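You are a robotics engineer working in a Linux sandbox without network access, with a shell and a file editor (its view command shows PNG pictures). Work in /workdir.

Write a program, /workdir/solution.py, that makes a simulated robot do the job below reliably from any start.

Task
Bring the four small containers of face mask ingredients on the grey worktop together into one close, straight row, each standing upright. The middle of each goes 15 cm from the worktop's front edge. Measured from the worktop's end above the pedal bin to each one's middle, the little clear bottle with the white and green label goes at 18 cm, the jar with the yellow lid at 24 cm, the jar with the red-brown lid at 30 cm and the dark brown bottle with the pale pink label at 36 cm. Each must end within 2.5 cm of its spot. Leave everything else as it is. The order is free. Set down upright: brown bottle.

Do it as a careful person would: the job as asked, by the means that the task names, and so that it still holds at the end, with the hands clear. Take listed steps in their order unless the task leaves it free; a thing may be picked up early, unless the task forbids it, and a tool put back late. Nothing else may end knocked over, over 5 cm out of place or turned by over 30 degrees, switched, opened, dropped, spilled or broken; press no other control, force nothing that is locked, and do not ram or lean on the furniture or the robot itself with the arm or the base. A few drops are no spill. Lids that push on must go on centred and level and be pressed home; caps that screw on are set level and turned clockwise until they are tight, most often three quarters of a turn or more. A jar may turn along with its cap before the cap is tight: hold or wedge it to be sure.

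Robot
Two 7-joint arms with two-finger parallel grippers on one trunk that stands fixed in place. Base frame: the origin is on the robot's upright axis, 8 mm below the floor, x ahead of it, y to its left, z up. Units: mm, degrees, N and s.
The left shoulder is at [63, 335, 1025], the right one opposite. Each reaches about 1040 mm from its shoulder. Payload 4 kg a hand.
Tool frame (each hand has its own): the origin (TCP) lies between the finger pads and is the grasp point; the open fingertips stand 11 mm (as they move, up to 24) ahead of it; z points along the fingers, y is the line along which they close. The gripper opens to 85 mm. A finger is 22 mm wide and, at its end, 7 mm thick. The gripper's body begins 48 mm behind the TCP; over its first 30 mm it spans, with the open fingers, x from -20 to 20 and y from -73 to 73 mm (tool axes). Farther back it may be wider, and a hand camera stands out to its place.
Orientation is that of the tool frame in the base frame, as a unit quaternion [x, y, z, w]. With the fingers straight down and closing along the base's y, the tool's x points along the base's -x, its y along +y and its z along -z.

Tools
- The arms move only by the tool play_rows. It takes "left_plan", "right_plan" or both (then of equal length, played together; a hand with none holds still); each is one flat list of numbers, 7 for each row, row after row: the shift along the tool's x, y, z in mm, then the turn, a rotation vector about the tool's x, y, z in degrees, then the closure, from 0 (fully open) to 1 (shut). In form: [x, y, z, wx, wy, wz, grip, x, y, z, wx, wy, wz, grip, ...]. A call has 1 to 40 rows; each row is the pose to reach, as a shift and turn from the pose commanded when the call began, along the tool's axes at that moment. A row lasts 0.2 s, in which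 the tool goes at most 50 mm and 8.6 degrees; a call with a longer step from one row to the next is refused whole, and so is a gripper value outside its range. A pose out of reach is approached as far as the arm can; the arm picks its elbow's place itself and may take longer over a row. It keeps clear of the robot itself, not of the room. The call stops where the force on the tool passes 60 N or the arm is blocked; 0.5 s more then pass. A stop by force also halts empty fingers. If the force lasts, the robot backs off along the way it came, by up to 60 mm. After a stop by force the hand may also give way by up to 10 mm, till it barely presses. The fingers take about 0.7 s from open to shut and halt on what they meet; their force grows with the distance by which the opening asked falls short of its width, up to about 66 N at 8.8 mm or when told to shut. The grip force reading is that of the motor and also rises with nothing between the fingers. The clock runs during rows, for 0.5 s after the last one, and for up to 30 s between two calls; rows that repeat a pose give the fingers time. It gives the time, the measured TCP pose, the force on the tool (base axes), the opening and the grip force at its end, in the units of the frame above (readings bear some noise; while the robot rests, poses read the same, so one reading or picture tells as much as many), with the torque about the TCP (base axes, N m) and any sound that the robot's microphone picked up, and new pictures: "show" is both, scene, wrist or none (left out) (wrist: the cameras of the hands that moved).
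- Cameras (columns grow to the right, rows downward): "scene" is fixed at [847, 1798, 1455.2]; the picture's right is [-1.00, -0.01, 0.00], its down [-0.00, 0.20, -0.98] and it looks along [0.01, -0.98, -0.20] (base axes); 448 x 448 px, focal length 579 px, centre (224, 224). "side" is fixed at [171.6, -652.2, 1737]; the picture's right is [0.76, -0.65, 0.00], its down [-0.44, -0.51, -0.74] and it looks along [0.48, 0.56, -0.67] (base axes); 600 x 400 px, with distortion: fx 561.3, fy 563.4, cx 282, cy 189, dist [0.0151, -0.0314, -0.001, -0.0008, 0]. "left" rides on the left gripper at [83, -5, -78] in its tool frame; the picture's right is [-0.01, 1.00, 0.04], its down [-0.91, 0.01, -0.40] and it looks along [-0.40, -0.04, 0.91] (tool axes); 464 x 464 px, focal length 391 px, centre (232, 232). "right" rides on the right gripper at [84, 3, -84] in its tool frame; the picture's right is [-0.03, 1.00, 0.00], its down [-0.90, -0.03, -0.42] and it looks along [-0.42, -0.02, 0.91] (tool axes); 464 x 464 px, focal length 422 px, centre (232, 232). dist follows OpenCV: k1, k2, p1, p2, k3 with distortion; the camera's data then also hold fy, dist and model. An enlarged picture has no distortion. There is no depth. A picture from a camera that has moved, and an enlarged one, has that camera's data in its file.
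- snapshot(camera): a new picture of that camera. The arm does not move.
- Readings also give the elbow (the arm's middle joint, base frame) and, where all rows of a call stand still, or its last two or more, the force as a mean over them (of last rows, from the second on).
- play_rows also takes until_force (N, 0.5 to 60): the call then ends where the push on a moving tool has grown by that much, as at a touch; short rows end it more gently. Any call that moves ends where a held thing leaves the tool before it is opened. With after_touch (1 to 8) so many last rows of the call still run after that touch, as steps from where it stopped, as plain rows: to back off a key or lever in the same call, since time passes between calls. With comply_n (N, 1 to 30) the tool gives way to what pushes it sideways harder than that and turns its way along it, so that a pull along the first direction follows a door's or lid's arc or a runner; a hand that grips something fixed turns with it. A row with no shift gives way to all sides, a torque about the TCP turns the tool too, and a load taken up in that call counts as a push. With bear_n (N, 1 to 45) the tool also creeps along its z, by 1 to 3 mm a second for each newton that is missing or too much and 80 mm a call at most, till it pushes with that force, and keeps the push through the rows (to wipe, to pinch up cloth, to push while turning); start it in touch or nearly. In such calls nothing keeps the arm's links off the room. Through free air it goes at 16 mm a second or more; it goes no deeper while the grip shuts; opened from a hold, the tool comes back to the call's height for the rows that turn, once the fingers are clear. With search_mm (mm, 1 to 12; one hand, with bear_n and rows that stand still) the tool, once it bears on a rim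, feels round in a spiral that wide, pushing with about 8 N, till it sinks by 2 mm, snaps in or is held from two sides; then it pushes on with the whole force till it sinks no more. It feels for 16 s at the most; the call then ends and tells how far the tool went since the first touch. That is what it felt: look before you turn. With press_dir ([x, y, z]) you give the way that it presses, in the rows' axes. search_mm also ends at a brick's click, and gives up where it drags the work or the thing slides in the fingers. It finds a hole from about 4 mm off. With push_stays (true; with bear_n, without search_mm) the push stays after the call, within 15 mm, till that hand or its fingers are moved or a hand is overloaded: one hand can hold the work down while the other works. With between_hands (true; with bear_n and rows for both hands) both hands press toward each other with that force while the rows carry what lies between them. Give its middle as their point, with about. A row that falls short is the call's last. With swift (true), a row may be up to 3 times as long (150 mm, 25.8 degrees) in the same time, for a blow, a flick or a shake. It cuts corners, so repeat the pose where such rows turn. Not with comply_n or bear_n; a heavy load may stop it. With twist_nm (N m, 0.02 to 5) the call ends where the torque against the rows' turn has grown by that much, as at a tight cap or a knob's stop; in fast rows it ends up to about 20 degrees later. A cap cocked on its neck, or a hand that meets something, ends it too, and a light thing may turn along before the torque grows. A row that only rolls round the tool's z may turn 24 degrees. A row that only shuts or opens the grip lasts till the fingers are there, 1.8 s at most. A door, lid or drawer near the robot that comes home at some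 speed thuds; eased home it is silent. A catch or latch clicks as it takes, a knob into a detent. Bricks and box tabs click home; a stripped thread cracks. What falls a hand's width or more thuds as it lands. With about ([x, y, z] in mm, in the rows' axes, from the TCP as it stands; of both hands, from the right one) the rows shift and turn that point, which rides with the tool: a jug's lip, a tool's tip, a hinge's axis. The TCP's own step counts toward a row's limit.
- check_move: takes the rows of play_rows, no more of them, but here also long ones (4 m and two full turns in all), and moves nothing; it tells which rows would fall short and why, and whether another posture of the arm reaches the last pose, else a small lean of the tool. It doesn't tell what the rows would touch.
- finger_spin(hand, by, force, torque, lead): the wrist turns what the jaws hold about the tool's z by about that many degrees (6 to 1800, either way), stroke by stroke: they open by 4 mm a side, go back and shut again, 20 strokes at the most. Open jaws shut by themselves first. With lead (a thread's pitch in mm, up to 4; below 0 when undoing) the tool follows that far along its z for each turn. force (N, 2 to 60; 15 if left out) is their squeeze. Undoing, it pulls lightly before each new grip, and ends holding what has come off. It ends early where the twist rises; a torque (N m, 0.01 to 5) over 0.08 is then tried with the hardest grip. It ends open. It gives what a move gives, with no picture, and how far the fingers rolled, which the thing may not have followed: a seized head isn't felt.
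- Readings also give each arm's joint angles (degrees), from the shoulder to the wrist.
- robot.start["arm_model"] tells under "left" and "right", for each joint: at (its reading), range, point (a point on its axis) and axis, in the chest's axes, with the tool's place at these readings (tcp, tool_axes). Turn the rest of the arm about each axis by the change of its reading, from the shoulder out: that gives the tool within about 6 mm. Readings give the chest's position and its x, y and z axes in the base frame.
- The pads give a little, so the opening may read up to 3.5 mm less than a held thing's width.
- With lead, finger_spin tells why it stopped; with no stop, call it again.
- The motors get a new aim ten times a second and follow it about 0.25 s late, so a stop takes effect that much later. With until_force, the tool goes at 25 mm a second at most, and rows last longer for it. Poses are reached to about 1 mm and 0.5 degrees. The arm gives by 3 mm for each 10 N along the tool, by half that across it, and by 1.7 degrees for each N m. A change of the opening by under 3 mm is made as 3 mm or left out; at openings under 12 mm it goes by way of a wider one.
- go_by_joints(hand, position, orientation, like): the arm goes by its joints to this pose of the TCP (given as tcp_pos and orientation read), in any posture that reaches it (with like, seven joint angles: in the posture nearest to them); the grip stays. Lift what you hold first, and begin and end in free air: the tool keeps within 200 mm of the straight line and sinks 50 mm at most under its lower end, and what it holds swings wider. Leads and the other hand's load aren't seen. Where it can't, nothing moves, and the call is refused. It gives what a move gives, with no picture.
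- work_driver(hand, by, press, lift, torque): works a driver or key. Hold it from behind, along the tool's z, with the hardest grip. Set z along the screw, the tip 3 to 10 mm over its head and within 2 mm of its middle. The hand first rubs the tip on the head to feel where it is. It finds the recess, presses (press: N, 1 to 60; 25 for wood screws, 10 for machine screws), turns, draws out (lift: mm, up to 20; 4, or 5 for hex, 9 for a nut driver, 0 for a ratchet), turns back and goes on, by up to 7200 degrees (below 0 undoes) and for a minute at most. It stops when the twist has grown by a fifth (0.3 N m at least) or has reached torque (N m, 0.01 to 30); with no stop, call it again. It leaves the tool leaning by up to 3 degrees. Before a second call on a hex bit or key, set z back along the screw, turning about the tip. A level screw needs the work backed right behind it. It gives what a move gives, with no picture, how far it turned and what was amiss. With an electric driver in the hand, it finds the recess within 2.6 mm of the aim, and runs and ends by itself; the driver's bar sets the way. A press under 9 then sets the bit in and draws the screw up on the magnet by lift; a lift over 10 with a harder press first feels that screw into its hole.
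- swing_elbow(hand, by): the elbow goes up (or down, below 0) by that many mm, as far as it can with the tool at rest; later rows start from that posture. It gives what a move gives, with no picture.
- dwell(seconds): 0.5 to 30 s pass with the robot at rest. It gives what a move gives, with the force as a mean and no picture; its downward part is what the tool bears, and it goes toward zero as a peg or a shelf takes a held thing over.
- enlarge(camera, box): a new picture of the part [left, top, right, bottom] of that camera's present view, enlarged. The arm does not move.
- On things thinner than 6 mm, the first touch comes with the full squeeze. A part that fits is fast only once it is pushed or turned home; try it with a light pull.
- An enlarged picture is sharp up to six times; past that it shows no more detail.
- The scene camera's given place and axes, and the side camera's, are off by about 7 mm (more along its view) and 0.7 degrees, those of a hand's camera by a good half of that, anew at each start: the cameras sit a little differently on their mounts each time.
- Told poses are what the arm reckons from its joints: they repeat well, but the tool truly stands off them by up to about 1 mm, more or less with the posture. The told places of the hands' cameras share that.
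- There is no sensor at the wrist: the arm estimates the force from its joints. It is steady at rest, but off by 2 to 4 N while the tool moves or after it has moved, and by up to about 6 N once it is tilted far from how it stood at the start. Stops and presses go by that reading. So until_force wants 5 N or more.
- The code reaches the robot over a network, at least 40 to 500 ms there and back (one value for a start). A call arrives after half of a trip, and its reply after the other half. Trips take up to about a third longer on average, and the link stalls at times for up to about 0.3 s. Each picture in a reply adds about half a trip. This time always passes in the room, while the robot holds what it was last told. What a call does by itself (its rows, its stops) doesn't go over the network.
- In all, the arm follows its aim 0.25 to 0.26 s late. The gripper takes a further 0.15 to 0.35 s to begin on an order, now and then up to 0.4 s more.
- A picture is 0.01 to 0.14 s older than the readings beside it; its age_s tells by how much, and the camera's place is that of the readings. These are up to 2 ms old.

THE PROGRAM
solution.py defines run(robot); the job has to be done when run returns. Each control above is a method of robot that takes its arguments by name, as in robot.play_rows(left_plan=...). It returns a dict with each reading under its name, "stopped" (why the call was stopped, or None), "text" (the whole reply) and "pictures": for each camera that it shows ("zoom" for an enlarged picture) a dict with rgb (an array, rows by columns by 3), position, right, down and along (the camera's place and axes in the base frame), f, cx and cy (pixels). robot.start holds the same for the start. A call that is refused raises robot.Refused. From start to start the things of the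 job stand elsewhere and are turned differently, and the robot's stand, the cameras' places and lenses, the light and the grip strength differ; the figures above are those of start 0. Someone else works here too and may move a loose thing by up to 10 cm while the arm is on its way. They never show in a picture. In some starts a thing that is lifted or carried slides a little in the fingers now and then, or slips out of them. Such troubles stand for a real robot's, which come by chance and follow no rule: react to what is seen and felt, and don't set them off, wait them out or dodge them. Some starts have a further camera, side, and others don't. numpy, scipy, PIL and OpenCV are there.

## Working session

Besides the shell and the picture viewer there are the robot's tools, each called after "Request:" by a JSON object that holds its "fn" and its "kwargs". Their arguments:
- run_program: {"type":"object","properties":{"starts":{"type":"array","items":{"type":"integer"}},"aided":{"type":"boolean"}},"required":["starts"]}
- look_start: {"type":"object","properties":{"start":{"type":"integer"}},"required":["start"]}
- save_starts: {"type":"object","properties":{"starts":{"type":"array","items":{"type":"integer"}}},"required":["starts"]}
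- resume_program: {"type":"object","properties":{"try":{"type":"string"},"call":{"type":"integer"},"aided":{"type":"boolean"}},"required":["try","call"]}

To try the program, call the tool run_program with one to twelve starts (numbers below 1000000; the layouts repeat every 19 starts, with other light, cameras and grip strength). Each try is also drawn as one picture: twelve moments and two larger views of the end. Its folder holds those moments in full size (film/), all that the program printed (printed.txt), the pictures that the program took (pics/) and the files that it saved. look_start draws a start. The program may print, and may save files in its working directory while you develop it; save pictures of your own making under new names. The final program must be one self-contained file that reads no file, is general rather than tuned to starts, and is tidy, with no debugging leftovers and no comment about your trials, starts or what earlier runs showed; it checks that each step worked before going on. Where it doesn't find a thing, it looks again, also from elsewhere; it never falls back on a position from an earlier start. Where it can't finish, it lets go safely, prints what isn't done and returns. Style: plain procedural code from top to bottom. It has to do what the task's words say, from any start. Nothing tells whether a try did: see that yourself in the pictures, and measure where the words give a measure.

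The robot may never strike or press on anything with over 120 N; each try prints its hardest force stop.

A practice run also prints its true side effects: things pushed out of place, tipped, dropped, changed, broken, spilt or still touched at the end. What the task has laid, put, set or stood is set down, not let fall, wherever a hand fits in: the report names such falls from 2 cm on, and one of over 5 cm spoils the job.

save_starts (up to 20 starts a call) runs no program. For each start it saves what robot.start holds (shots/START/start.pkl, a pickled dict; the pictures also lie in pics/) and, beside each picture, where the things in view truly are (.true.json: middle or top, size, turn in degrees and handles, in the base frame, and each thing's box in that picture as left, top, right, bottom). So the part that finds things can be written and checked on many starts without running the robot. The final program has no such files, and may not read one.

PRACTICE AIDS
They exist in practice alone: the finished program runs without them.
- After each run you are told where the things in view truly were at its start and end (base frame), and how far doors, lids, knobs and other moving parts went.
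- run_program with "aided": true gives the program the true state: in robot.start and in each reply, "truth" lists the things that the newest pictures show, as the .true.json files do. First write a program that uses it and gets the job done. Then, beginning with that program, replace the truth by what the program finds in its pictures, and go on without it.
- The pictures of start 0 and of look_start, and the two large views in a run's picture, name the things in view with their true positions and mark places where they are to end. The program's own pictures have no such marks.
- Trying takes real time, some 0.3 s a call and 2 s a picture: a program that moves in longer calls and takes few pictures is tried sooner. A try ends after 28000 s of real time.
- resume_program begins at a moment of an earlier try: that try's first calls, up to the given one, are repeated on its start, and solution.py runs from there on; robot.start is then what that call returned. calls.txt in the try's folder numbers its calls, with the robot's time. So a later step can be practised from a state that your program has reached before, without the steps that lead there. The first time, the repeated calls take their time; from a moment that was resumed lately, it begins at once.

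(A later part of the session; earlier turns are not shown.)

```bash
cd /workdir && ls src dev runs && cat src/a_head.py src/b_views.py
```

```text
dev:
base.py
build.sh
collect1.py
corner_check.py
gripview.py
m_right.png
m_scene.png
m_side1.png
m_side2.png
mont.py
o.png
off.py
p1.py
p2.py
p3.py
p4.py
showviews.py
st0.pkl
st15.pkl
st16.pkl
st4.pkl
st6.pkl
st9.pkl
trace.py
truths.py

runs:
002_start0
003_start0
003_start15
003_start16
003_start4
003_start6
003_start9
005_start18
006_start0
006_start4

src:
a_head.py
b_views.py
c_things.py
d_hand.py
e_act.py
"""Set the four face mask containers in a row on the worktop.

The hand cameras survey the worktop. Its speckle gives its height, the true seat of the cameras, its edges
and the free space above it. The containers are then moved one at a time, with a fresh look before each move.

Worktop frame (mm): origin at the top's corner, x from the front edge to the wall, y from the end to the sink, z up.
"""
import heapq
import itertools

import cv2
import numpy as np
from scipy import ndimage
from scipy.optimize import least_squares
from scipy.spatial.transform import Rotation

HANDS = ("right", "left")
UP = np.array([0.0, 0.0, 1.0])

# Each container: its spot, its lid's colour, its outline as (height, radius) from the foot up, and its grip height.
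KINDS = {
    "jar with the yellow lid": {
        "spot": (150, 240), "lid": "yellow", "grip": 68,
        "outline": ((0, 21.5), (69, 21.5), (79, 17), (85, 17), (86, 19.5), (104, 19.5))},
    "jar with the red-brown lid": {
        "spot": (150, 300), "lid": "red", "grip": 42,
        "outline": ((0, 21), (44, 21), (51, 18.5), (61, 19), (62, 20), (77, 20))},
    "brown bottle": {
        "spot": (150, 360), "lid": "dark", "grip": 65,
        "outline": ((0, 21.5), (62, 21.5), (80, 15), (86, 15), (87, 16.5), (107, 16.5))},
    "clear bottle": {
        "spot": (150, 180), "lid": "dark", "grip": 43,
        "outline": ((0, 16), (44, 16), (58, 9), (65, 9), (66, 12), (84, 12))},
}

TOLERANCE = 25        # how far a container may end from its spot
NEAR_ENOUGH = 12      # one that stands farther off than this is set again
TRAVEL = 160          # height of the TCP at which the empty hand passes over everything
CARRY = 15            # a container is carried this little above the top, so that a slip does it no harm
LOW_CLUTTER = 40      # height of the sponge and the brush
HIGH_CLUTTER = 120    # height of the dish rack, and of whatever has not been seen
UPPER_ARM, FOREARM, WRIST_TO_TCP = 420.8, 314.4, 309.5

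# A pose is (x, y, z, heading, tilt): the fingers lean by the tilt from straight down toward the heading.
REST = {"right": (430, -370, 1250, 0, 28), "left": (430, 370, 1250, 0, 28)}
SWEEPS = (
    ("right", ((500, -310, 1270, -10, 35), (590, -260, 1260, 15, 32), (470, -130, 1270, 35, 28),
               (500, -50, 1270, 5, 32), (610, -40, 1250, 20, 40))),
    ("right", ((560, -450, 1270, -10, 40), (680, -330, 1250, 0, 45), (700, -150, 1250, 10, 45), (420, -220, 1280, 0, 20))),
    ("left", ((500, 200, 1270, -10, 35), (620, 120, 1260, 0, 42), (460, 40, 1270, -35, 28))),
)
# Views of the worktop: the place looked at, and the turn of the hand from the line through its shoulder.
SURVEY = {"right": ((90, 70, 35), (170, 100, -25), (120, 200, 0), (120, 320, 35), (150, 440, 10)),
          "left": ((130, 560, 0), (150, 480, 35), (130, 420, -35), (160, 260, 0))}
CHART = ((-60, -60), (440, 780))
HEADINGS, TILTS = np.arange(-180, 180, 7.5), np.arange(25, 61, 5.0)


class Surprise(Exception):
    """A step did not go as planned: let go, look again and plan anew."""


# ---------------------------------------------------------------- cameras

def project(view, points):
    seen = (points - view["eye"]) @ view["axes"]
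    return view["centre"] + view["f"] * seen[..., :2] / np.maximum(seen[..., 2:], 1.0)


def on_level(view, pixels, height):
    """Where the rays through these pixels meet a level plane."""
    rays = np.c_[(pixels - view["centre"]) / view["f"], np.ones(len(pixels))] @ view["axes"].T
    return view["eye"][:2] + rays[:, :2] * ((height - view["eye"][2]) / rays[:, 2])[:, None]


def sample(image, pixels):
    """The image's values at an array of (column, row) places; zero outside it."""
    flat = pixels.reshape(-1, 2).astype(np.float32)
    count = len(flat)
    padded = np.concatenate([flat, np.zeros((-count % 256, 2), np.float32)]).reshape(-1, 256, 2)
    values = cv2.remap(image, padded, None, cv2.INTER_LINEAR)
    return values.reshape(-1, *image.shape[2:])[:count].reshape(*pixels.shape[:-1], *image.shape[2:])


def blur(image, sigma):
    return cv2.GaussianBlur(image.astype(np.float32), (0, 0), sigma)


def disc(radius):
    return cv2.getStructuringElement(cv2.MORPH_ELLIPSE, (2 * radius + 1, 2 * radius + 1))


def make_view(hand, picture, tcp, tool, opening):
    """A hand camera's picture with the told places of the camera and the tool."""
    axes = Rotation.from_matrix(np.column_stack([picture["right"], picture["down"], picture["along"]])).as_matrix()
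    return {"hand": hand, "rgb": picture["rgb"], "grey": cv2.cvtColor(picture["rgb"], cv2.COLOR_RGB2GRAY),
            "f": picture["f"], "centre": np.array([picture["cx"], picture["cy"]]) - 0.5,
            "told": (np.array(picture["position"], float), axes), "tcp": tcp, "tool": tool, "opening": opening}


def seat_view(view, mount, origin, axes):
    """Put the camera where it truly sits on the hand, in the frame with this origin and these axes."""
    eye, told_axes = view["told"]
    turn = Rotation.from_rotvec(view["tool"] @ mount[3:], degrees=True).as_matrix()
    view["eye"] = (eye + view["tool"] @ mount[:3] - origin) @ axes
    view["axes"] = axes.T @ turn @ told_axes


def frame_view(state, view):
    """Bring a view into the worktop's frame and mark the part that the fingers don't hide."""
    seat_view(view, state["mount"][view["hand"]], state["origin"], state["axes"])
    view["shown"] = np.zeros(view["grey"].shape, np.float32)
    view["shown"][2:-2, 2:-2] = 1
    for side in (-1, 1):
        corners = np.array([(sign * x, side * (view["opening"] / 2 + y), z) for sign in (-1, 1)
                            for x, ys, z in ((14, (-3, 15), finger_tip(view["opening"]) + 3), (22, (-3, 30), -30))
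                            for y in ys])
        outline = project(view, (view["tcp"] + corners @ view["tool"].T - state["origin"]) @ state["axes"])
        cv2.fillConvexPoly(view["shown"], cv2.convexHull(outline.astype(np.int32)), 0)


def matched_pixels(first, second):
    (keys_a, marks_a), (keys_b, marks_b) = first["features"], second["features"]
    found = cv2.BFMatcher().knnMatch(marks_a, marks_b, k=2) if min(len(keys_a), len(keys_b)) > 1 else []
    pairs = [(keys_a[a.queryIdx].pt, keys_b[a.trainIdx].pt) for a, b in found if a.distance < 0.8 * b.distance]
    return np.array(pairs).reshape(-1, 2, 2).transpose(1, 0, 2) - 0.25


def calibrate(state, views):
    """Fit the worktop's height and the cameras' seats so that its speckle falls together in all views."""
    for view in views:
        frame_view(state, view)
        finder = cv2.SIFT_create(2000, contrastThreshold=0.01)
        view["features"] = finder.detectAndCompute(view["grey"], view["shown"].astype(np.uint8))
        seat_view(view, state["mount"][view["hand"]], np.zeros(3), np.eye(3))
    pairs = [(a, b, *matched_pixels(a, b)) for a, b in itertools.combinations(views, 2)]
    heights = []
    for a, b, in_a, in_b in pairs:
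        gap = on_level(a, in_a, 0.0) - on_level(b, in_b, 0.0)
        rate = on_level(a, in_a, 1.0) - on_level(b, in_b, 1.0) - gap
        heights.extend(-(gap * rate).sum(1) / ((rate * rate).sum(1) + 1e-9))
    counts, levels = np.histogram(heights, np.arange(600, 1100, 6))
    if counts.max() < 20:
        return False
    height = levels[counts.argmax()] + 3.0
    links = []
    for a, b, in_a, in_b in pairs:
        gap = on_level(a, in_a, height) - on_level(b, in_b, height)
        near = np.linalg.norm(gap, axis=1) < 22
        if near.sum() >= 12:
            kept = np.flatnonzero(np.linalg.norm(gap - np.median(gap[near], axis=0), axis=1) < 4)
            kept = kept[::max(1, len(kept) // 40)]
            links.append((a, b, in_a[kept], in_b[kept]))

    def misfit(guess):
        mounts = dict(zip(HANDS, guess[1:].reshape(2, 6)))
        for view in views:
            seat_view(view, mounts[view["hand"]], np.zeros(3), np.eye(3))
        gaps = [(on_level(a, in_a, guess[0]) - on_level(b, in_b, guess[0])).ravel() for a, b, in_a, in_b in links]
        return np.concatenate(gaps + [guess[1:] * np.tile([0.7, 0.7, 0.7, 6, 6, 6], 2)])

    best = least_squares(misfit, np.r_[height, np.zeros(12)], loss="soft_l1").x
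    state["origin"][2] = best[0]
    state["mount"] = dict(zip(HANDS, best[1:].reshape(2, 6)))
    return bool(links)


# ---------------------------------------------------------------- the worktop

def lay_flat(view, cells):
    """Lay the view on the worktop's plane: the cells that it covers, its specks, and where it has bold outlines."""
    pixels = project(view, cells).astype(np.float32)
    view["covers"] = cv2.remap(view["shown"], pixels, None, cv2.INTER_LINEAR) > 0.99
    grey = blur(np.log(view["grey"] + 8.0), max(0.3, 0.4 * view["f"] / view["eye"][2]))
    flat = blur(cv2.remap(grey, pixels, None, cv2.INTER_CUBIC, borderMode=cv2.BORDER_REPLICATE), 1.0)
    xx, yy, xy = (cv2.Sobel(flat, -1, *order) for order in ((2, 0), (0, 2), (1, 1)))
    specks = np.sign(xx + yy) * np.maximum(np.abs(xx + yy) - np.hypot(xx - yy, 2 * xy), 0)
    view["specks"] = specks / np.sqrt(blur(specks * specks, 2.0) + 1e-3) * view["covers"]
    smooth = blur(flat, 1.2)
    view["bold"] = np.hypot(cv2.Sobel(smooth, -1, 1, 0), cv2.Sobel(smooth, -1, 0, 1))


def likeness(specks, pattern):
    strength = np.maximum(blur(specks * specks, 3.0), 0.7) * (blur(pattern * pattern, 4.0) + 1e-4)
    return blur(specks * pattern, 3.0) / np.sqrt(strength)


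def settle_view(view, pattern):
    """Shift the camera by the small error of the arm's reckoning, so that its specks lie on the pattern."""
    match = cv2.matchTemplate(pattern, view["specks"][4:-4, 4:-4], cv2.TM_CCORR)
    row, column = np.array(np.unravel_index(match[1:-1, 1:-1].argmax(), (7, 7))) + 1
    if match[row, column] > 3 * np.median(np.abs(match)) > 0:
        for axis, place, (low, top, high) in ((0, column, match[row, column - 1:column + 2]),
                                              (1, row, match[row - 1:row + 2, column])):
            view["eye"][axis] += place - 4 + np.clip(0.5 * (high - low) / max(2 * top - high - low, 1e-6), -1, 1)


def mark_bare(view, pattern):
    """Mark the cells at which the view shows the worktop's own speckle."""
    alike = (likeness(view["specks"], pattern) > 0.4) & view["covers"]
    if alike.any():
        bold = blur(view["bold"] > 3.5 * np.median(view["bold"][alike]), 2.0) > 0.4
        alike &= ~bold
    view["bare"] = cv2.morphologyEx(cv2.medianBlur(alike.astype(np.uint8), 5), cv2.MORPH_OPEN, disc(4))


def chart_worktop(state, views, low, high):
    """Merge the views into one pattern of the speckle, in cells of 1 mm, and mark where each sees it bare."""
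    x, y = np.meshgrid(np.arange(low[0], high[0]), np.arange(low[1], high[1]))
    state["low"], state["cells"] = np.array(low, float), np.dstack([x, y, 0 * x]).astype(np.float32)
    for view in views:
        frame_view(state, view)
        lay_flat(view, state["cells"])
    total = sum(view["specks"] for view in views)
    for view in views:
        settle_view(view, total - view["specks"])
        lay_flat(view, state["cells"])
    shares = [view["specks"] for view in views]
    for _ in range(2):
        total = sum(shares)
        shares = [view["specks"] * np.clip(likeness(view["specks"], total - share), 0, 1) ** 2
                  for view, share in zip(views, shares)]
    state["pattern"] = sum(shares)
    for view, share in zip(views, shares):
        mark_bare(view, state["pattern"] - share)


def find_corner(state, views):
    """Move the frame to the corner where the bare top's end and front edge meet. Tells whether both were seen."""
    bare = np.any([view["bare"] for view in views], axis=0).astype(np.uint8)
    labels, count = ndimage.label(cv2.morphologyEx(bare, cv2.MORPH_OPEN, disc(8)))
    if not count:
        return False
    top = labels == 1 + np.bincount(labels.ravel())[1:].argmax()
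    beyond = blur((np.sum([view["covers"] for view in views], axis=0) >= 2) & (bare == 0), 3)
    rim = np.argwhere(top & ~ndimage.binary_erosion(top))[:, ::-1]
    inner = np.argwhere(top)[::25, ::-1]
    best = (0, None, None, None)
    for angle in np.radians(np.arange(-80, 80, 0.25)):
        axes = np.array([[np.cos(angle), -np.sin(angle)], [np.sin(angle), np.cos(angle)]])
        edges = []
        for inward in axes.T:
            depth = rim @ inward - np.quantile(inner @ inward, 0.003)
            free = sample(beyond, rim - 15 * inward) > 0.8
            counts, bins = np.histogram(depth[free], np.arange(-12, 13))
            edges.append(rim[free & (np.abs(depth - bins[np.convolve(counts, np.ones(3), "same").argmax()] - 0.5) < 2)])
        support = len(edges[0]) * len(edges[1])
        if support > best[0]:
            best = (support, angle, *edges)
    support, angle, front, end = best
    if not support or len(front) < 100 or len(end) < 40:
        return False

    axes = Rotation.from_rotvec(angle * UP).as_matrix()[:2, :2]
    shift_frame(state, state["low"] + axes @ (np.mean(front @ axes[:, 0]), np.mean(end @ axes[:, 1])), angle)
    return True


def sharpen_corner(state, views):
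    """Set the frame on the lines of greatest contrast near the two edges, as seen from above the top."""
    shifts, turns = np.arange(-10, 10.1, 0.5), np.radians(np.arange(-2, 2.01, 0.1))
    contrast = np.zeros((2, len(turns), len(shifts)))
    for view in views:
        frame_view(state, view)
        image = blur(np.log(view["rgb"] + 8.0), 0.8)
        for edge, length in ((0, 520), (1, 260)):
            across, along = np.eye(3)[edge], np.eye(3)[1 - edge]
            if view["eye"] @ across < 0:
                continue
            run = np.arange(10.0, length + 10, 2)
            offset = shifts[:, None] + (2 * edge - 1) * turns[:, None, None] * run
            points = run[:, None] * along + offset[..., None] * across
            inner, outer = project(view, points + 1.2 * across), project(view, points - 1.2 * across)
            step = (sample(image, inner) - sample(image, outer)) * (sample(view["shown"], inner) * sample(view["shown"], outer))[..., None]
            pieces = step.reshape(len(turns), len(shifts), -1, 10, 3).mean(3)
            contrast[edge] += np.sqrt(np.linalg.norm(pieces, axis=-1)).sum(-1)
    turn = contrast.max(2).sum(0).argmax()
    shift_frame(state, shifts[contrast[:, turn].argmax(1)] * contrast[:, turn].any(1), turns[turn] * contrast.any())


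def shift_frame(state, shift, turn):
    state["origin"] = state["origin"] + state["axes"] @ np.r_[shift, 0.0]
    state["axes"] = state["axes"] @ Rotation.from_rotvec(turn * UP).as_matrix()
```

```bash
cd /workdir && cat src/c_things.py src/d_hand.py
```

```text
# ---------------------------------------------------------------- finding the containers

def ramp(value, low, high):
    return np.clip((value - low) / (high - low), 0, 1)


def mark_colours(state, view):
    """Rate each pixel as yellow, red, dark or green against the grey of the worktop."""
    view["tone"] = tone = blur(np.log(view["rgb"] + 8.0), 0.8)
    pixels = project(view, state["cells"][view["bare"] > 0][::7])
    grey = np.median(sample(tone, pixels) if len(pixels) > 100 else tone[view["shown"] > 0], axis=0)
    red, green, blue = np.moveaxis(tone - grey, 2, 0)
    warm, sunny = red - green, green - blue
    view["yellow"] = ramp(sunny, 0.35, 0.6) * ramp(warm, -0.1, 0.02) * ramp(0.42 * sunny - warm, -0.05, 0.05) * ramp(red, -0.6, -0.3)
    view["red"] = ramp(warm, 0.12, 0.25) * ramp(warm - 0.42 * sunny, 0.0, 0.1)
    view["green"] = ramp(-warm, 0.12, 0.25) * ramp(sunny, 0.0, 0.1)
    view["dark"] = ramp(-(red + green + blue) / 3, 0.15, 0.7) * ramp(-np.abs(red - blue), -0.5, -0.3) * (1 - view["green"])


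def size_of(thing):
    """Height, body radius and lid radius."""
    outline = np.array(KINDS[thing["name"]]["outline"]) * thing["scale"]
    return outline[-1, 0], outline[0, 1], outline[-1, 1]


def is_upright(thing):
    return thing["axis"][2] > 0.9


def rings_of(thing, spacing, count):
    """Rings of points round a container from its foot to its top, and the directions that they face."""
    heights, radii = (np.array(KINDS[thing["name"]]["outline"]) * thing["scale"]).T
    levels = np.union1d(np.arange(0, heights[-1], spacing), heights)
    first = np.cross(thing["axis"], (1, 0, 0) if abs(thing["axis"][2]) > 0.5 else UP)
    first /= np.linalg.norm(first)
    angles = np.arange(count)[:, None] * 2 * np.pi / count
    facing = np.cos(angles) * first + np.sin(angles) * np.cross(thing["axis"], first)
    rings = thing["foot"] + levels[:, None, None] * thing["axis"] + np.interp(levels, heights, radii)[:, None, None] * facing
    return rings, facing


def fill_rings(shape, rings):
    mask = np.zeros(shape, np.uint8)
    rings = np.round(np.clip(rings, -4000, 4000) * 8).astype(np.int32)
    for pair in zip(rings, rings[1:]):
        cv2.fillConvexPoly(mask, cv2.convexHull(np.concatenate(pair)), 1, shift=3)
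    return mask


def rim_of(rings, view):
    """The points of these rings that make their outline in the view, and their outward normals in the picture."""
    pixels = project(view, rings)
    zoom = 200 / max(np.ptp(pixels.reshape(-1, 2), axis=0).max(), 1.0)
    drawn = (pixels - pixels.min((0, 1))) * zoom + 20
    soft = blur(fill_rings((240, 240), drawn), 3.0)
    slope = np.dstack([cv2.Sobel(soft, -1, 1, 0), cv2.Sobel(soft, -1, 0, 1)])
    outer = sample(soft, drawn) < 0.66
    _, spread = np.unique(drawn[outer] // 7, axis=0, return_index=True)
    normals = -sample(slope, drawn[outer][spread])
    return rings[outer][spread], normals / (np.linalg.norm(normals, axis=1, keepdims=True) + 1e-9)


def contour_of(thing, view):
    """The outlines of the whole container and of its lid."""
    rings, _ = rings_of(thing, 3.0, 48)
    in_lid = (rings[:, 0] - thing["foot"]) @ thing["axis"] > KINDS[thing["name"]]["outline"][-2][0] * thing["scale"] - 0.1
    return [np.concatenate(parts) for parts in zip(rim_of(rings, view), rim_of(rings[in_lid], view))]


def lid_points(thing):
    """Points on the part of the lid that faces up."""
    height, _, radius = size_of(thing)
    top = thing["foot"] + height * thing["axis"]
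    if thing["axis"][2] > 0.5:
        _, facing = rings_of(thing, height, 8)
        return top + np.concatenate([0.4 * radius * facing[::2], 0.82 * radius * facing])
    side = np.cross(thing["axis"], UP)
    return np.array([top - depth * thing["axis"] + radius * (np.sin(angle) * side + np.cos(angle) * UP)
                     for depth in (4, 8, 12) for angle in (-0.7, -0.25, 0.25, 0.7)])


def inner_points(thing):
    rings, _ = rings_of(thing, 18.0, 4)
    return (0.6 * rings + 0.4 * rings.mean(1, keepdims=True)).reshape(-1, 3)


def ground_cells(state, view, points):
    """The cells of the worktop that lie behind these points in this view."""
    eye = view["eye"]
    stretch = eye[2] / np.maximum(eye[2] - points[..., 2:], 1.0)
    return eye[:2] + (points[..., :2] - eye[:2]) * stretch - state["low"]


def tally(state, views, points, lid=None):
    """The share of the points that show the lid's colour (or else bare worktop), and how often they are seen."""
    hits, seen = 0.0, 0.0
    for view in views:
        pixels = project(view, points)
        weight = sample(view["clear"], pixels)
        if lid:
            value = sample(view[lid], pixels)
        else:
            cells = ground_cells(state, view, points)
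            value, weight = sample(view["bare"], cells), weight * sample(state["known"], cells)
        hits, seen = hits + (value * weight).mean(-1), seen + weight.mean(-1)
    return hits / (seen + 1e-6), seen


def edge_support(views, contours, shifts):
    """How strongly the colours change across the outlines, for each shift of the container."""
    hits, seen = 0.0, 0.0
    for view, (points, normals) in zip(views, contours):
        pixels = project(view, points + shifts[:, None])
        reach = normals * max(1.3, 0.9 * view["f"] / np.linalg.norm(points.mean(0) - view["eye"]))
        step = np.linalg.norm(sample(view["tone"], pixels + reach) - sample(view["tone"], pixels - reach), axis=-1)
        weight = sample(view["clear"], pixels + 2 * reach) * sample(view["clear"], pixels - 2 * reach)
        hits, seen = hits + (step / (step + 0.4) * weight).mean(-1), seen + weight.mean(-1)
    return hits / (seen + 0.05)


def fit_outline(views, thing):
    """Slide, and turn if it lies, a container till its outline is on the edges in the views."""
    support = 0.0
    for reach, step, turns in ((6, 1.5, (-8, -4, 0, 4, 8)), (2, 0.5, (-2, 0, 2))):
        span = np.arange(-reach, reach + 0.1, step)
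        shifts = np.array([(x, y, 0.0) for x in span for y in span])
        fits = []
        for turn in (0,) if is_upright(thing) else turns:
            axis = Rotation.from_rotvec(turn * UP, degrees=True).apply(thing["axis"])
            turned = dict(thing, axis=axis, foot=thing["foot"] + size_of(thing)[0] / 2 * (thing["axis"] - axis))
            supports = edge_support(views, [contour_of(turned, view) for view in views], shifts)
            fits.append((supports.max(), dict(turned, foot=turned["foot"] + shifts[supports.argmax()])))
        support, thing = max(fits, key=lambda fit: fit[0])
    return dict(thing, edges=support)


def views_of(views, thing):
    return [view for view in views if sample(view["clear"], project(view, inner_points(thing))).mean() > 0.3]


def rate(state, views, thing):
    """From 0 to 1: the lid has its colour, the outline lies on edges, and the worktop shows round it but not through it."""
    colour, _ = tally(state, views, lid_points(thing), KINDS[thing["name"]]["lid"])
    through, _ = tally(state, views, inner_points(thing))
    hits, seen = 0.1, 0.2
    for view in views:
        points, normals = rim_of(rings_of(thing, 3.0, 48)[0], view)
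        share, weight = tally(state, [view], points + 7 * normals @ view["axes"][:, :2].T)
        hits, seen = hits + share * weight, seen + weight
    thing["parts"] = (colour, through, thing["edges"], hits / seen)
    return ramp(colour, 0.1, 0.8) * ramp(-through, -0.5, -0.1) * ramp(thing["edges"], 0.25, 0.6) * ramp(hits / seen, -0.1, 0.9)


def search(state, views, name, upright, others):
    """The likeliest place of one container in these views, standing or lying; None if there is none."""
    model = {"name": name, "scale": state["scale"][name], "foot": np.zeros(3), "axis": UP}
    height, radius, _ = size_of(model)
    axes = [UP] if upright else [np.array([np.cos(a), np.sin(a), 0]) for a in np.radians(np.arange(0, 360, 15))]
    places = state["cells"][::3, ::3][state["room"][::3, ::3]]
    through, seen = tally(state, views, places[:, None] + radius * UP)
    in_view = sum(sample(view["clear"], project(view, places + radius * UP)) for view in views) > 0.5
    places = places[(through < 0.4) & in_view]
    for other in others:
        places = places[distance_to(other, places + radius * UP) > radius - 8]
    leads = []
    for axis in axes if len(places) else []:
        shape = dict(model, axis=axis, foot=np.zeros(3) if upright else radius * UP - height / 2 * axis)
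        colour, seen = tally(state, views, places[:, None] + lid_points(shape), KINDS[name]["lid"])
        likely = (colour > 0.3) & (seen > 0.7)
        if likely.any():
            through, _ = tally(state, views, places[likely, None] + inner_points(shape))
            halo = rings_of(dict(shape, scale=1.0), 25.0, 12 if upright else 2)
            around, _ = tally(state, views, places[likely, None] + (halo[0] + 9 * halo[1]).reshape(-1, 3))
            merits = colour[likely] * (1 - through) ** 2 * (0.3 + np.minimum(around, 0.4))
            leads += [(merit, dict(shape, foot=shape["foot"] + place)) for merit, place in zip(merits, places[likely])]
    leads.sort(key=lambda lead: -lead[0])
    fits = []
    while leads and len(fits) < 6 and (not fits or max(fit["score"] for fit in fits) < 0.8):
        lead = leads[0][1]
        leads = [other for other in leads if np.abs(other[1]["foot"] - lead["foot"]).max() > 9]
        near = views_of(views, lead)
        if near:
            fit = fit_outline(near, lead)
            fits.append(dict(fit, score=rate(state, near, fit), parts=fit["parts"]))
    return max(fits, key=lambda fit: fit["score"], default=None)


def distance_to(thing, points):
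    """From each point to a container, taken as a plain cylinder."""
    height, radius, _ = size_of(thing)
    offset = points - thing["foot"]
    along = offset @ thing["axis"]
    beside = np.sqrt(np.maximum((offset * offset).sum(-1) - along * along, 0)) - radius
    beyond = np.maximum(along - height, -along)
    return np.where((beside > 0) & (beyond > 0), np.hypot(beside, beyond), np.maximum(beside, beyond))


def hide(views, thing):
    """Leave a container that has been found out of the further search."""
    rings, _ = rings_of(thing, 30.0, 24)
    for view in views:
        if ((rings - view["eye"]) @ view["axes"][:, 2]).min() > 10:
            view["clear"] = view["clear"] * (1 - cv2.dilate(fill_rings(view["grey"].shape, project(view, rings)), disc(3)))


def measure(state, views, thing):
    """Fit a standing container's size too."""
    near = views_of(views, thing)
    fits = [fit_outline(near, dict(thing, scale=scale)) for scale in np.arange(0.92, 1.09, 0.02)]
    best = max(fits, key=lambda fit: fit["edges"] - 0.1 * abs(fit["scale"] - 1))
    state["scale"][thing["name"]] = best["scale"]
    return best


def shadow_of(state, view, things):
    """The cells of the worktop that these containers hide in this view."""
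    hidden = np.zeros(view["bare"].shape, np.uint8)
    for thing in things:
        hidden |= fill_rings(hidden.shape, ground_cells(state, view, rings_of(thing, 30.0, 24)[0]))
    return cv2.dilate(hidden, disc(9))


def chart_clutter(state, views, things):
    """Map how far each cell is from the low green things and from whatever else is not open worktop."""
    off_top = (state["cells"][..., :2].min(-1) < 8).astype(np.uint8)
    free, green, seen = off_top.copy(), 0.0, 1e-6
    for view in views:
        greenish = (sample(view["green"], project(view, state["cells"])) > 0.5) & view["covers"]
        passable = view["bare"] | off_top | shadow_of(state, view, things) | cv2.dilate(greenish.astype(np.uint8), disc(12))
        free |= cv2.morphologyEx(passable, cv2.MORPH_OPEN, disc(20)) & view["bare"]
        green, seen = green + greenish, seen + view["covers"]
    low = cv2.dilate(cv2.morphologyEx((green / seen > 0.3).astype(np.uint8), cv2.MORPH_OPEN, disc(4)), disc(16))
    taken = 1 - (free | shadow_of(state, dict(views[0], eye=1e6 * UP), things))
    high = cv2.morphologyEx(taken & (1 - low), cv2.MORPH_OPEN, disc(30))
    low = cv2.morphologyEx(taken & low, cv2.MORPH_OPEN, disc(5))
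    state["clutter"] = [(height, (ndimage.distance_transform_edt(mask == 0) - 10.0 * mask).astype(np.float32))
                        for height, mask in ((HIGH_CLUTTER, high), (LOW_CLUTTER, low)) if mask.any()]
    state["room"] = (cv2.erode(high, disc(50)) | off_top) == 0


def find_things(state, views):
    """Find the containers in a set of views; those that are not found are left out."""
    state["known"] = np.any([view["bare"] for view in views], axis=0).astype(np.float32)
    for view in views:
        view["clear"] = view["shown"]
        mark_colours(state, view)
    chart_clutter(state, views, [])
    things = {}
    for name in KINDS:
        fits = [search(state, views, name, True, things.values())]
        if not fits[0] or fits[0]["score"] < 0.6:
            fits.append(search(state, views, name, False, things.values()))
        best = max(filter(None, fits), key=lambda fit: fit["score"], default=None)
        if best and best["score"] > 0.2:
            things[name] = measure(state, views, best) if is_upright(best) else best
            hide(views, things[name])
    chart_clutter(state, views, things.values())
    return things


def confirm(state, views, thing):
    """The container's place as these views show it, if it still is about where it was; else None."""
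    near = views_of(views, thing)
    if not near:
        return None
    fit = fit_outline(near, thing)
    fit["score"] = rate(state, near, fit)
    return fit if fit["score"] > 0.15 and np.linalg.norm(fit["foot"] - thing["foot"]) < 7.5 else None


def has_left(state, view, thing):
    """Whether the view shows bare worktop where the container was."""
    through, seen = tally(state, [view], inner_points(thing))
    return seen > 0.25 and through > 0.5


def is_blocked(state, view, places, things):
    """Whether something that is not one of these containers now covers one of these places."""
    strange = (1 - (view["bare"] | shadow_of(state, view, things))) * (view["covers"] & (state["known"] > 0))
    strange = cv2.dilate(cv2.morphologyEx(strange.astype(np.uint8), cv2.MORPH_OPEN, disc(13)), disc(18))
    return sample(strange, places[:, :2] - state["low"]).any()


# ---------------------------------------------------------------- planning

def attitude(poses):
    """The tool's axes at these poses; the fingers close level and the camera is on the upper side."""
    heading, tilt = np.radians(poses[..., 3]), np.radians(poses[..., 4])
    x = np.stack([np.cos(tilt) * np.cos(heading), np.cos(tilt) * np.sin(heading), np.sin(tilt)], -1)
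    z = np.stack([np.sin(tilt) * np.cos(heading), np.sin(tilt) * np.sin(heading), -np.cos(tilt)], -1)
    return np.stack([x, np.cross(z, x), z], -1)


def wrapped(angle):
    return (angle + 180) % 360 - 180


def at_height(poses, height):
    poses = np.array(poses, float)
    poses[..., 2] = height
    return poses


def shoulder(state, hand):
    point = np.add(state["reading"]["chest position"], state["robot"].start["arm_model"][hand]["point"][1])
    return (point - state["origin"]) @ state["axes"]


def bearing(state, hand, places):
    offset = np.asarray(places)[..., :2] - shoulder(state, hand)[:2]
    return np.degrees(np.arctan2(offset[..., 1], offset[..., 0]))


def swivel(state, hand, poses):
    """How far the hand is turned from the line through its shoulder."""
    return wrapped(poses[..., 3] - bearing(state, hand, poses))


def in_reach(state, hand, poses):
    """Whether the arm takes these poses with its elbow up, not fully stretched and with the wrist in its range."""
    along = attitude(poses)[..., 2]
    wrist = poses[..., :3] - WRIST_TO_TCP * along - shoulder(state, hand)
    span = np.linalg.norm(wrist, axis=-1, keepdims=True)
    line = wrist / span
    above = UP - line[..., 2:] * line
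    forward = (UPPER_ARM ** 2 - FOREARM ** 2 + span ** 2) / (2 * span)
    rise = np.sqrt(np.maximum(UPPER_ARM ** 2 - forward ** 2, 0))
    elbow = forward * line + rise * above / np.linalg.norm(above, axis=-1, keepdims=True)
    bend = np.degrees(np.arccos(np.clip(((wrist - elbow) * along).sum(-1) / FOREARM, -1, 1)))
    return (abs(span[..., 0] - 510) < 205) & (bend > 15) & (bend < 110) & (abs(swivel(state, hand, poses)) < 100)


def finger_tip(opening):
    """How far the fingertips stand ahead of the TCP."""
    return np.interp(opening, (0, 42, 64, 85), (24, 22, 18, 11))


def hand_points(opening):
    """Points on the outside of the hand, in the tool's frame."""
    half, tip = opening / 2, finger_tip(opening)
    boxes = [((-11, 11), (half, half + 13), (tip - 38, tip), 8),                    # finger
             ((-20, 20), (half, half + 14), (tip - 55, tip - 38), 10),              # inner link
             ((-14, 14), (half + 14, half + 31), (tip - 62, tip - 43), 10),         # knuckle
             ((-14, 14), (45, max(70, half + 31)), (-92, tip - 62), 14),            # outer link
             ((-20, 20), (0, 45), (-100, -48), 15),                                 # palm
             ((-57, -25), (0, 18), (-120, -80), 14),                                # plug
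             ((62, 100), (0, 20), (-112, -76), 20)]                                 # camera
    points = [(39 * np.cos(angle), 39 * np.sin(angle), z) for angle in np.linspace(0, np.pi, 9) for z in range(-280, -99, 18)]
    for *ranges, spacing in boxes:
        grid = np.stack(np.meshgrid(*(np.linspace(a, b, int(np.ceil((b - a) / spacing)) + 1) for a, b in ranges)), -1)
        points.extend(grid[np.isclose(grid[..., None], ranges).any((-1, -2))])
    return np.concatenate([points, np.multiply(points, (1, -1, 1))])


def placed(points, poses):
    """Points of the tool's frame at each of these poses."""
    return poses[..., None, :3] + points @ np.swapaxes(attitude(poses), -1, -2)


def clutter_gap(state, points):
    """The least distance from each set of points to the rack, the sponge and the like."""
    cells = np.clip(points[..., :2] - state["low"], 0, np.subtract(CHART[1], CHART[0]) - 1)
    gaps = [np.maximum(sample(field, cells), points[..., 2] - height).min(-1) for height, field in state["clutter"]]
    return np.min(gaps + [np.full(points.shape[:-2], 99.0)], axis=0)


def standing(thing, place):
    return dict(thing, foot=np.array([place[0], place[1], 0.0]), axis=UP)


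def off_spot(thing):
    return np.linalg.norm(thing["foot"][:2] - KINDS[thing["name"]]["spot"]) if is_upright(thing) else np.inf


def grip_point(thing):
    kind = KINDS[thing["name"]]
    return thing["foot"] + (size_of(thing)[0] - kind["outline"][-1][0] + kind["grip"]) * thing["axis"]


def open_for(thing, spare):
    return 2 * size_of(thing)[1] + spare


def tightness(gap):
    return np.where(gap < 1, np.inf, 3 * ramp(-gap, -22, 0) ** 3)


def grip_costs(state, thing, spare, others, memo):
    """The poses round a standing container, by tilt and heading, and how awkward each is for either hand."""
    key = (thing["name"], *thing["foot"], spare)
    if key not in memo:
        poses = np.array([[(*grip_point(thing), heading, tilt) for heading in HEADINGS] for tilt in TILTS])
        strain = np.array([np.where(in_reach(state, hand, poses) & in_reach(state, hand, at_height(poses, TRAVEL)),
                                    0.2 * (swivel(state, hand, poses) / 90) ** 2 + 0.1 * ((poses[..., 4] - 35) / 25) ** 2, np.inf)
                           for hand in HANDS])
        usable = np.isfinite(strain).any(0)
        points = placed(hand_points(open_for(thing, spare)), poses[usable]).astype(np.float32)
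        memo[key] = (poses, strain, usable, points, {"clutter": clutter_gap(state, points)})
    poses, strain, usable, points, gaps = memo[key]
    gap = gaps["clutter"]
    for other in others:
        where = (other["name"], *other["foot"])
        if where not in gaps:
            gaps[where] = distance_to(other, points).min(-1)
        gap = np.minimum(gap, gaps[where])
    costs = strain.copy()
    costs[:, usable] += tightness(gap)
    return poses, costs


def best_move(state, thing, goal, others, memo):
    """The easiest way to take a standing container to the goal, with its cost."""
    radius = size_of(thing)[1]
    line = np.linspace(thing["foot"], goal["foot"], 20) + radius * UP
    if any(distance_to(other, line[-1]) < radius + 4 for other in others):
        return np.inf, None
    picks, pick_costs = grip_costs(state, thing, 22, others, memo)
    drops, drop_costs = grip_costs(state, goal, 14, others, memo)
    costs = pick_costs.min(-1) + drop_costs.min(-1)
    costs += np.array([state["mishaps"].count((thing["name"], hand)) for hand in HANDS])[:, None] * 0.2
    best = np.unravel_index(costs.argmin(), costs.shape)
    detours = sum(distance_to(other, line[3:-3]).min() < radius + 10 for other in others)
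    move = {"hand": HANDS[best[0]], "thing": thing, "goal": goal,
            "pick": picks[best[1], pick_costs[best].argmin()], "drop": drops[best[1], drop_costs[best].argmin()]}
    return 1 + costs[best] + 0.25 * detours + np.linalg.norm(line[-1] - line[0]) / 2000, move


def next_move(state):
    """The first move of the easiest order, which may park a container that is in the way; None if there is none."""
    things = list(state["things"].values())
    parking = [(x, y) for x, y in ((55, 130), (55, 210), (55, 290), (55, 370), (55, 450), (150, 90), (150, 450))
               if clutter_gap(state, np.array([[x, y, 0.0]])) > 40]
    options = [[standing(thing, KINDS[thing["name"]]["spot"]), thing] + [standing(thing, place) for place in parking]
               for thing in things]
    memo, closed, order = {}, set(), itertools.count()
    queue = [(0.0, next(order), 0.0, (1,) * len(things), None)]
    while queue and len(closed) < 1500:
        _, _, spent, choice, first = heapq.heappop(queue)
        if choice in closed:
            continue
        closed.add(choice)
        now = [places[index] for places, index in zip(options, choice)]
        if all(off_spot(thing) <= NEAR_ENOUGH for thing in now):
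            return first
        for which, thing in enumerate(now):
            others = now[:which] + now[which + 1:]
            for index, goal in enumerate(options[which]):
                if index == 0 and choice[which] != 0 or index > 1 and choice[which] == 1:
                    cost, move = best_move(state, thing, goal, others, memo)
                    if np.isfinite(cost):
                        left = sum(off_spot(other) > NEAR_ENOUGH for other in others + [goal])
                        after = choice[:which] + (index,) + choice[which + 1:]
                        heapq.heappush(queue, (spent + cost + 1.1 * left, next(order), spent + cost, after, first or move))
    return None


def spaced(waypoints, step, turn):
    """Poses along the waypoints, at most this many mm and degrees apart, closer at both ends for a soft start and stop."""
    waypoints = np.array(waypoints, float)
    legs = np.diff(waypoints, axis=0)
    lengths = np.maximum(np.linalg.norm(legs[:, :3], axis=1) / step, np.linalg.norm(legs[:, 3:], axis=1) / turn)
    marks = np.r_[0, np.cumsum(lengths + 1e-6)]
    count = int(np.ceil(marks[-1])) + 2
    pace = np.minimum(np.minimum(np.arange(count), np.arange(count)[::-1]) + 1, 3)
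    return np.column_stack([np.interp(np.cumsum(pace) / pace.sum() * marks[-1], marks, column) for column in waypoints.T])


def carry_path(state, move):
    """Waypoints from over the pick to over the drop: low and round the other things, and over them only if it must be."""
    hand, thing, pick, drop = move["hand"], move["thing"], move["pick"], move["drop"]
    others = [other for other in state["things"].values() if other["name"] != thing["name"]]
    load = (rings_of(thing, 25.0, 12)[0].reshape(-1, 3) - pick[:3]) @ attitude(pick)
    points = np.concatenate([hand_points(open_for(thing, 0)), load])

    def gaps(poses):
        moved = placed(points, poses)
        return np.min([clutter_gap(state, moved)] + [distance_to(other, moved).min(-1) for other in others], axis=0)

    for lift in (CARRY, 40, HIGH_CLUTTER + 10):
        first, last = at_height(pick, pick[2] + lift), at_height(drop, drop[2] + lift)
        needed = min(18, *gaps(np.array([first, last]))) - 3
        routes = [[first, last]]
        for lane, (early, late), (start, end) in itertools.product(
                range(45, 230, 20), ((0, 1), (0.2, 0.8), (0, 0.7), (0.3, 1), (0.5, 0.5)), ((0.2, 0.8), (0, 1), (0, 0), (1, 1))):
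            routes.append([first] + [np.r_[lane, (first + part * (last - first))[1:3], (first + turned * (last - first))[3:]]
                                     for part, turned in ((early, start), (late, end))] + [last])
        routes.sort(key=lambda route: len(spaced(route, 2, 1.5)))
        best = (max(2, needed - 9), None)
        for route in routes:
            poses = spaced(route, 12, 6)
            if in_reach(state, hand, poses).all():
                best = max(best, (gaps(poses).min(), route), key=lambda option: option[0])
                if best[1] and best[0] >= needed:
                    break
        if best[1]:
            return best[1]
    raise Surprise(f"no clear way for the {thing['name']}")
```

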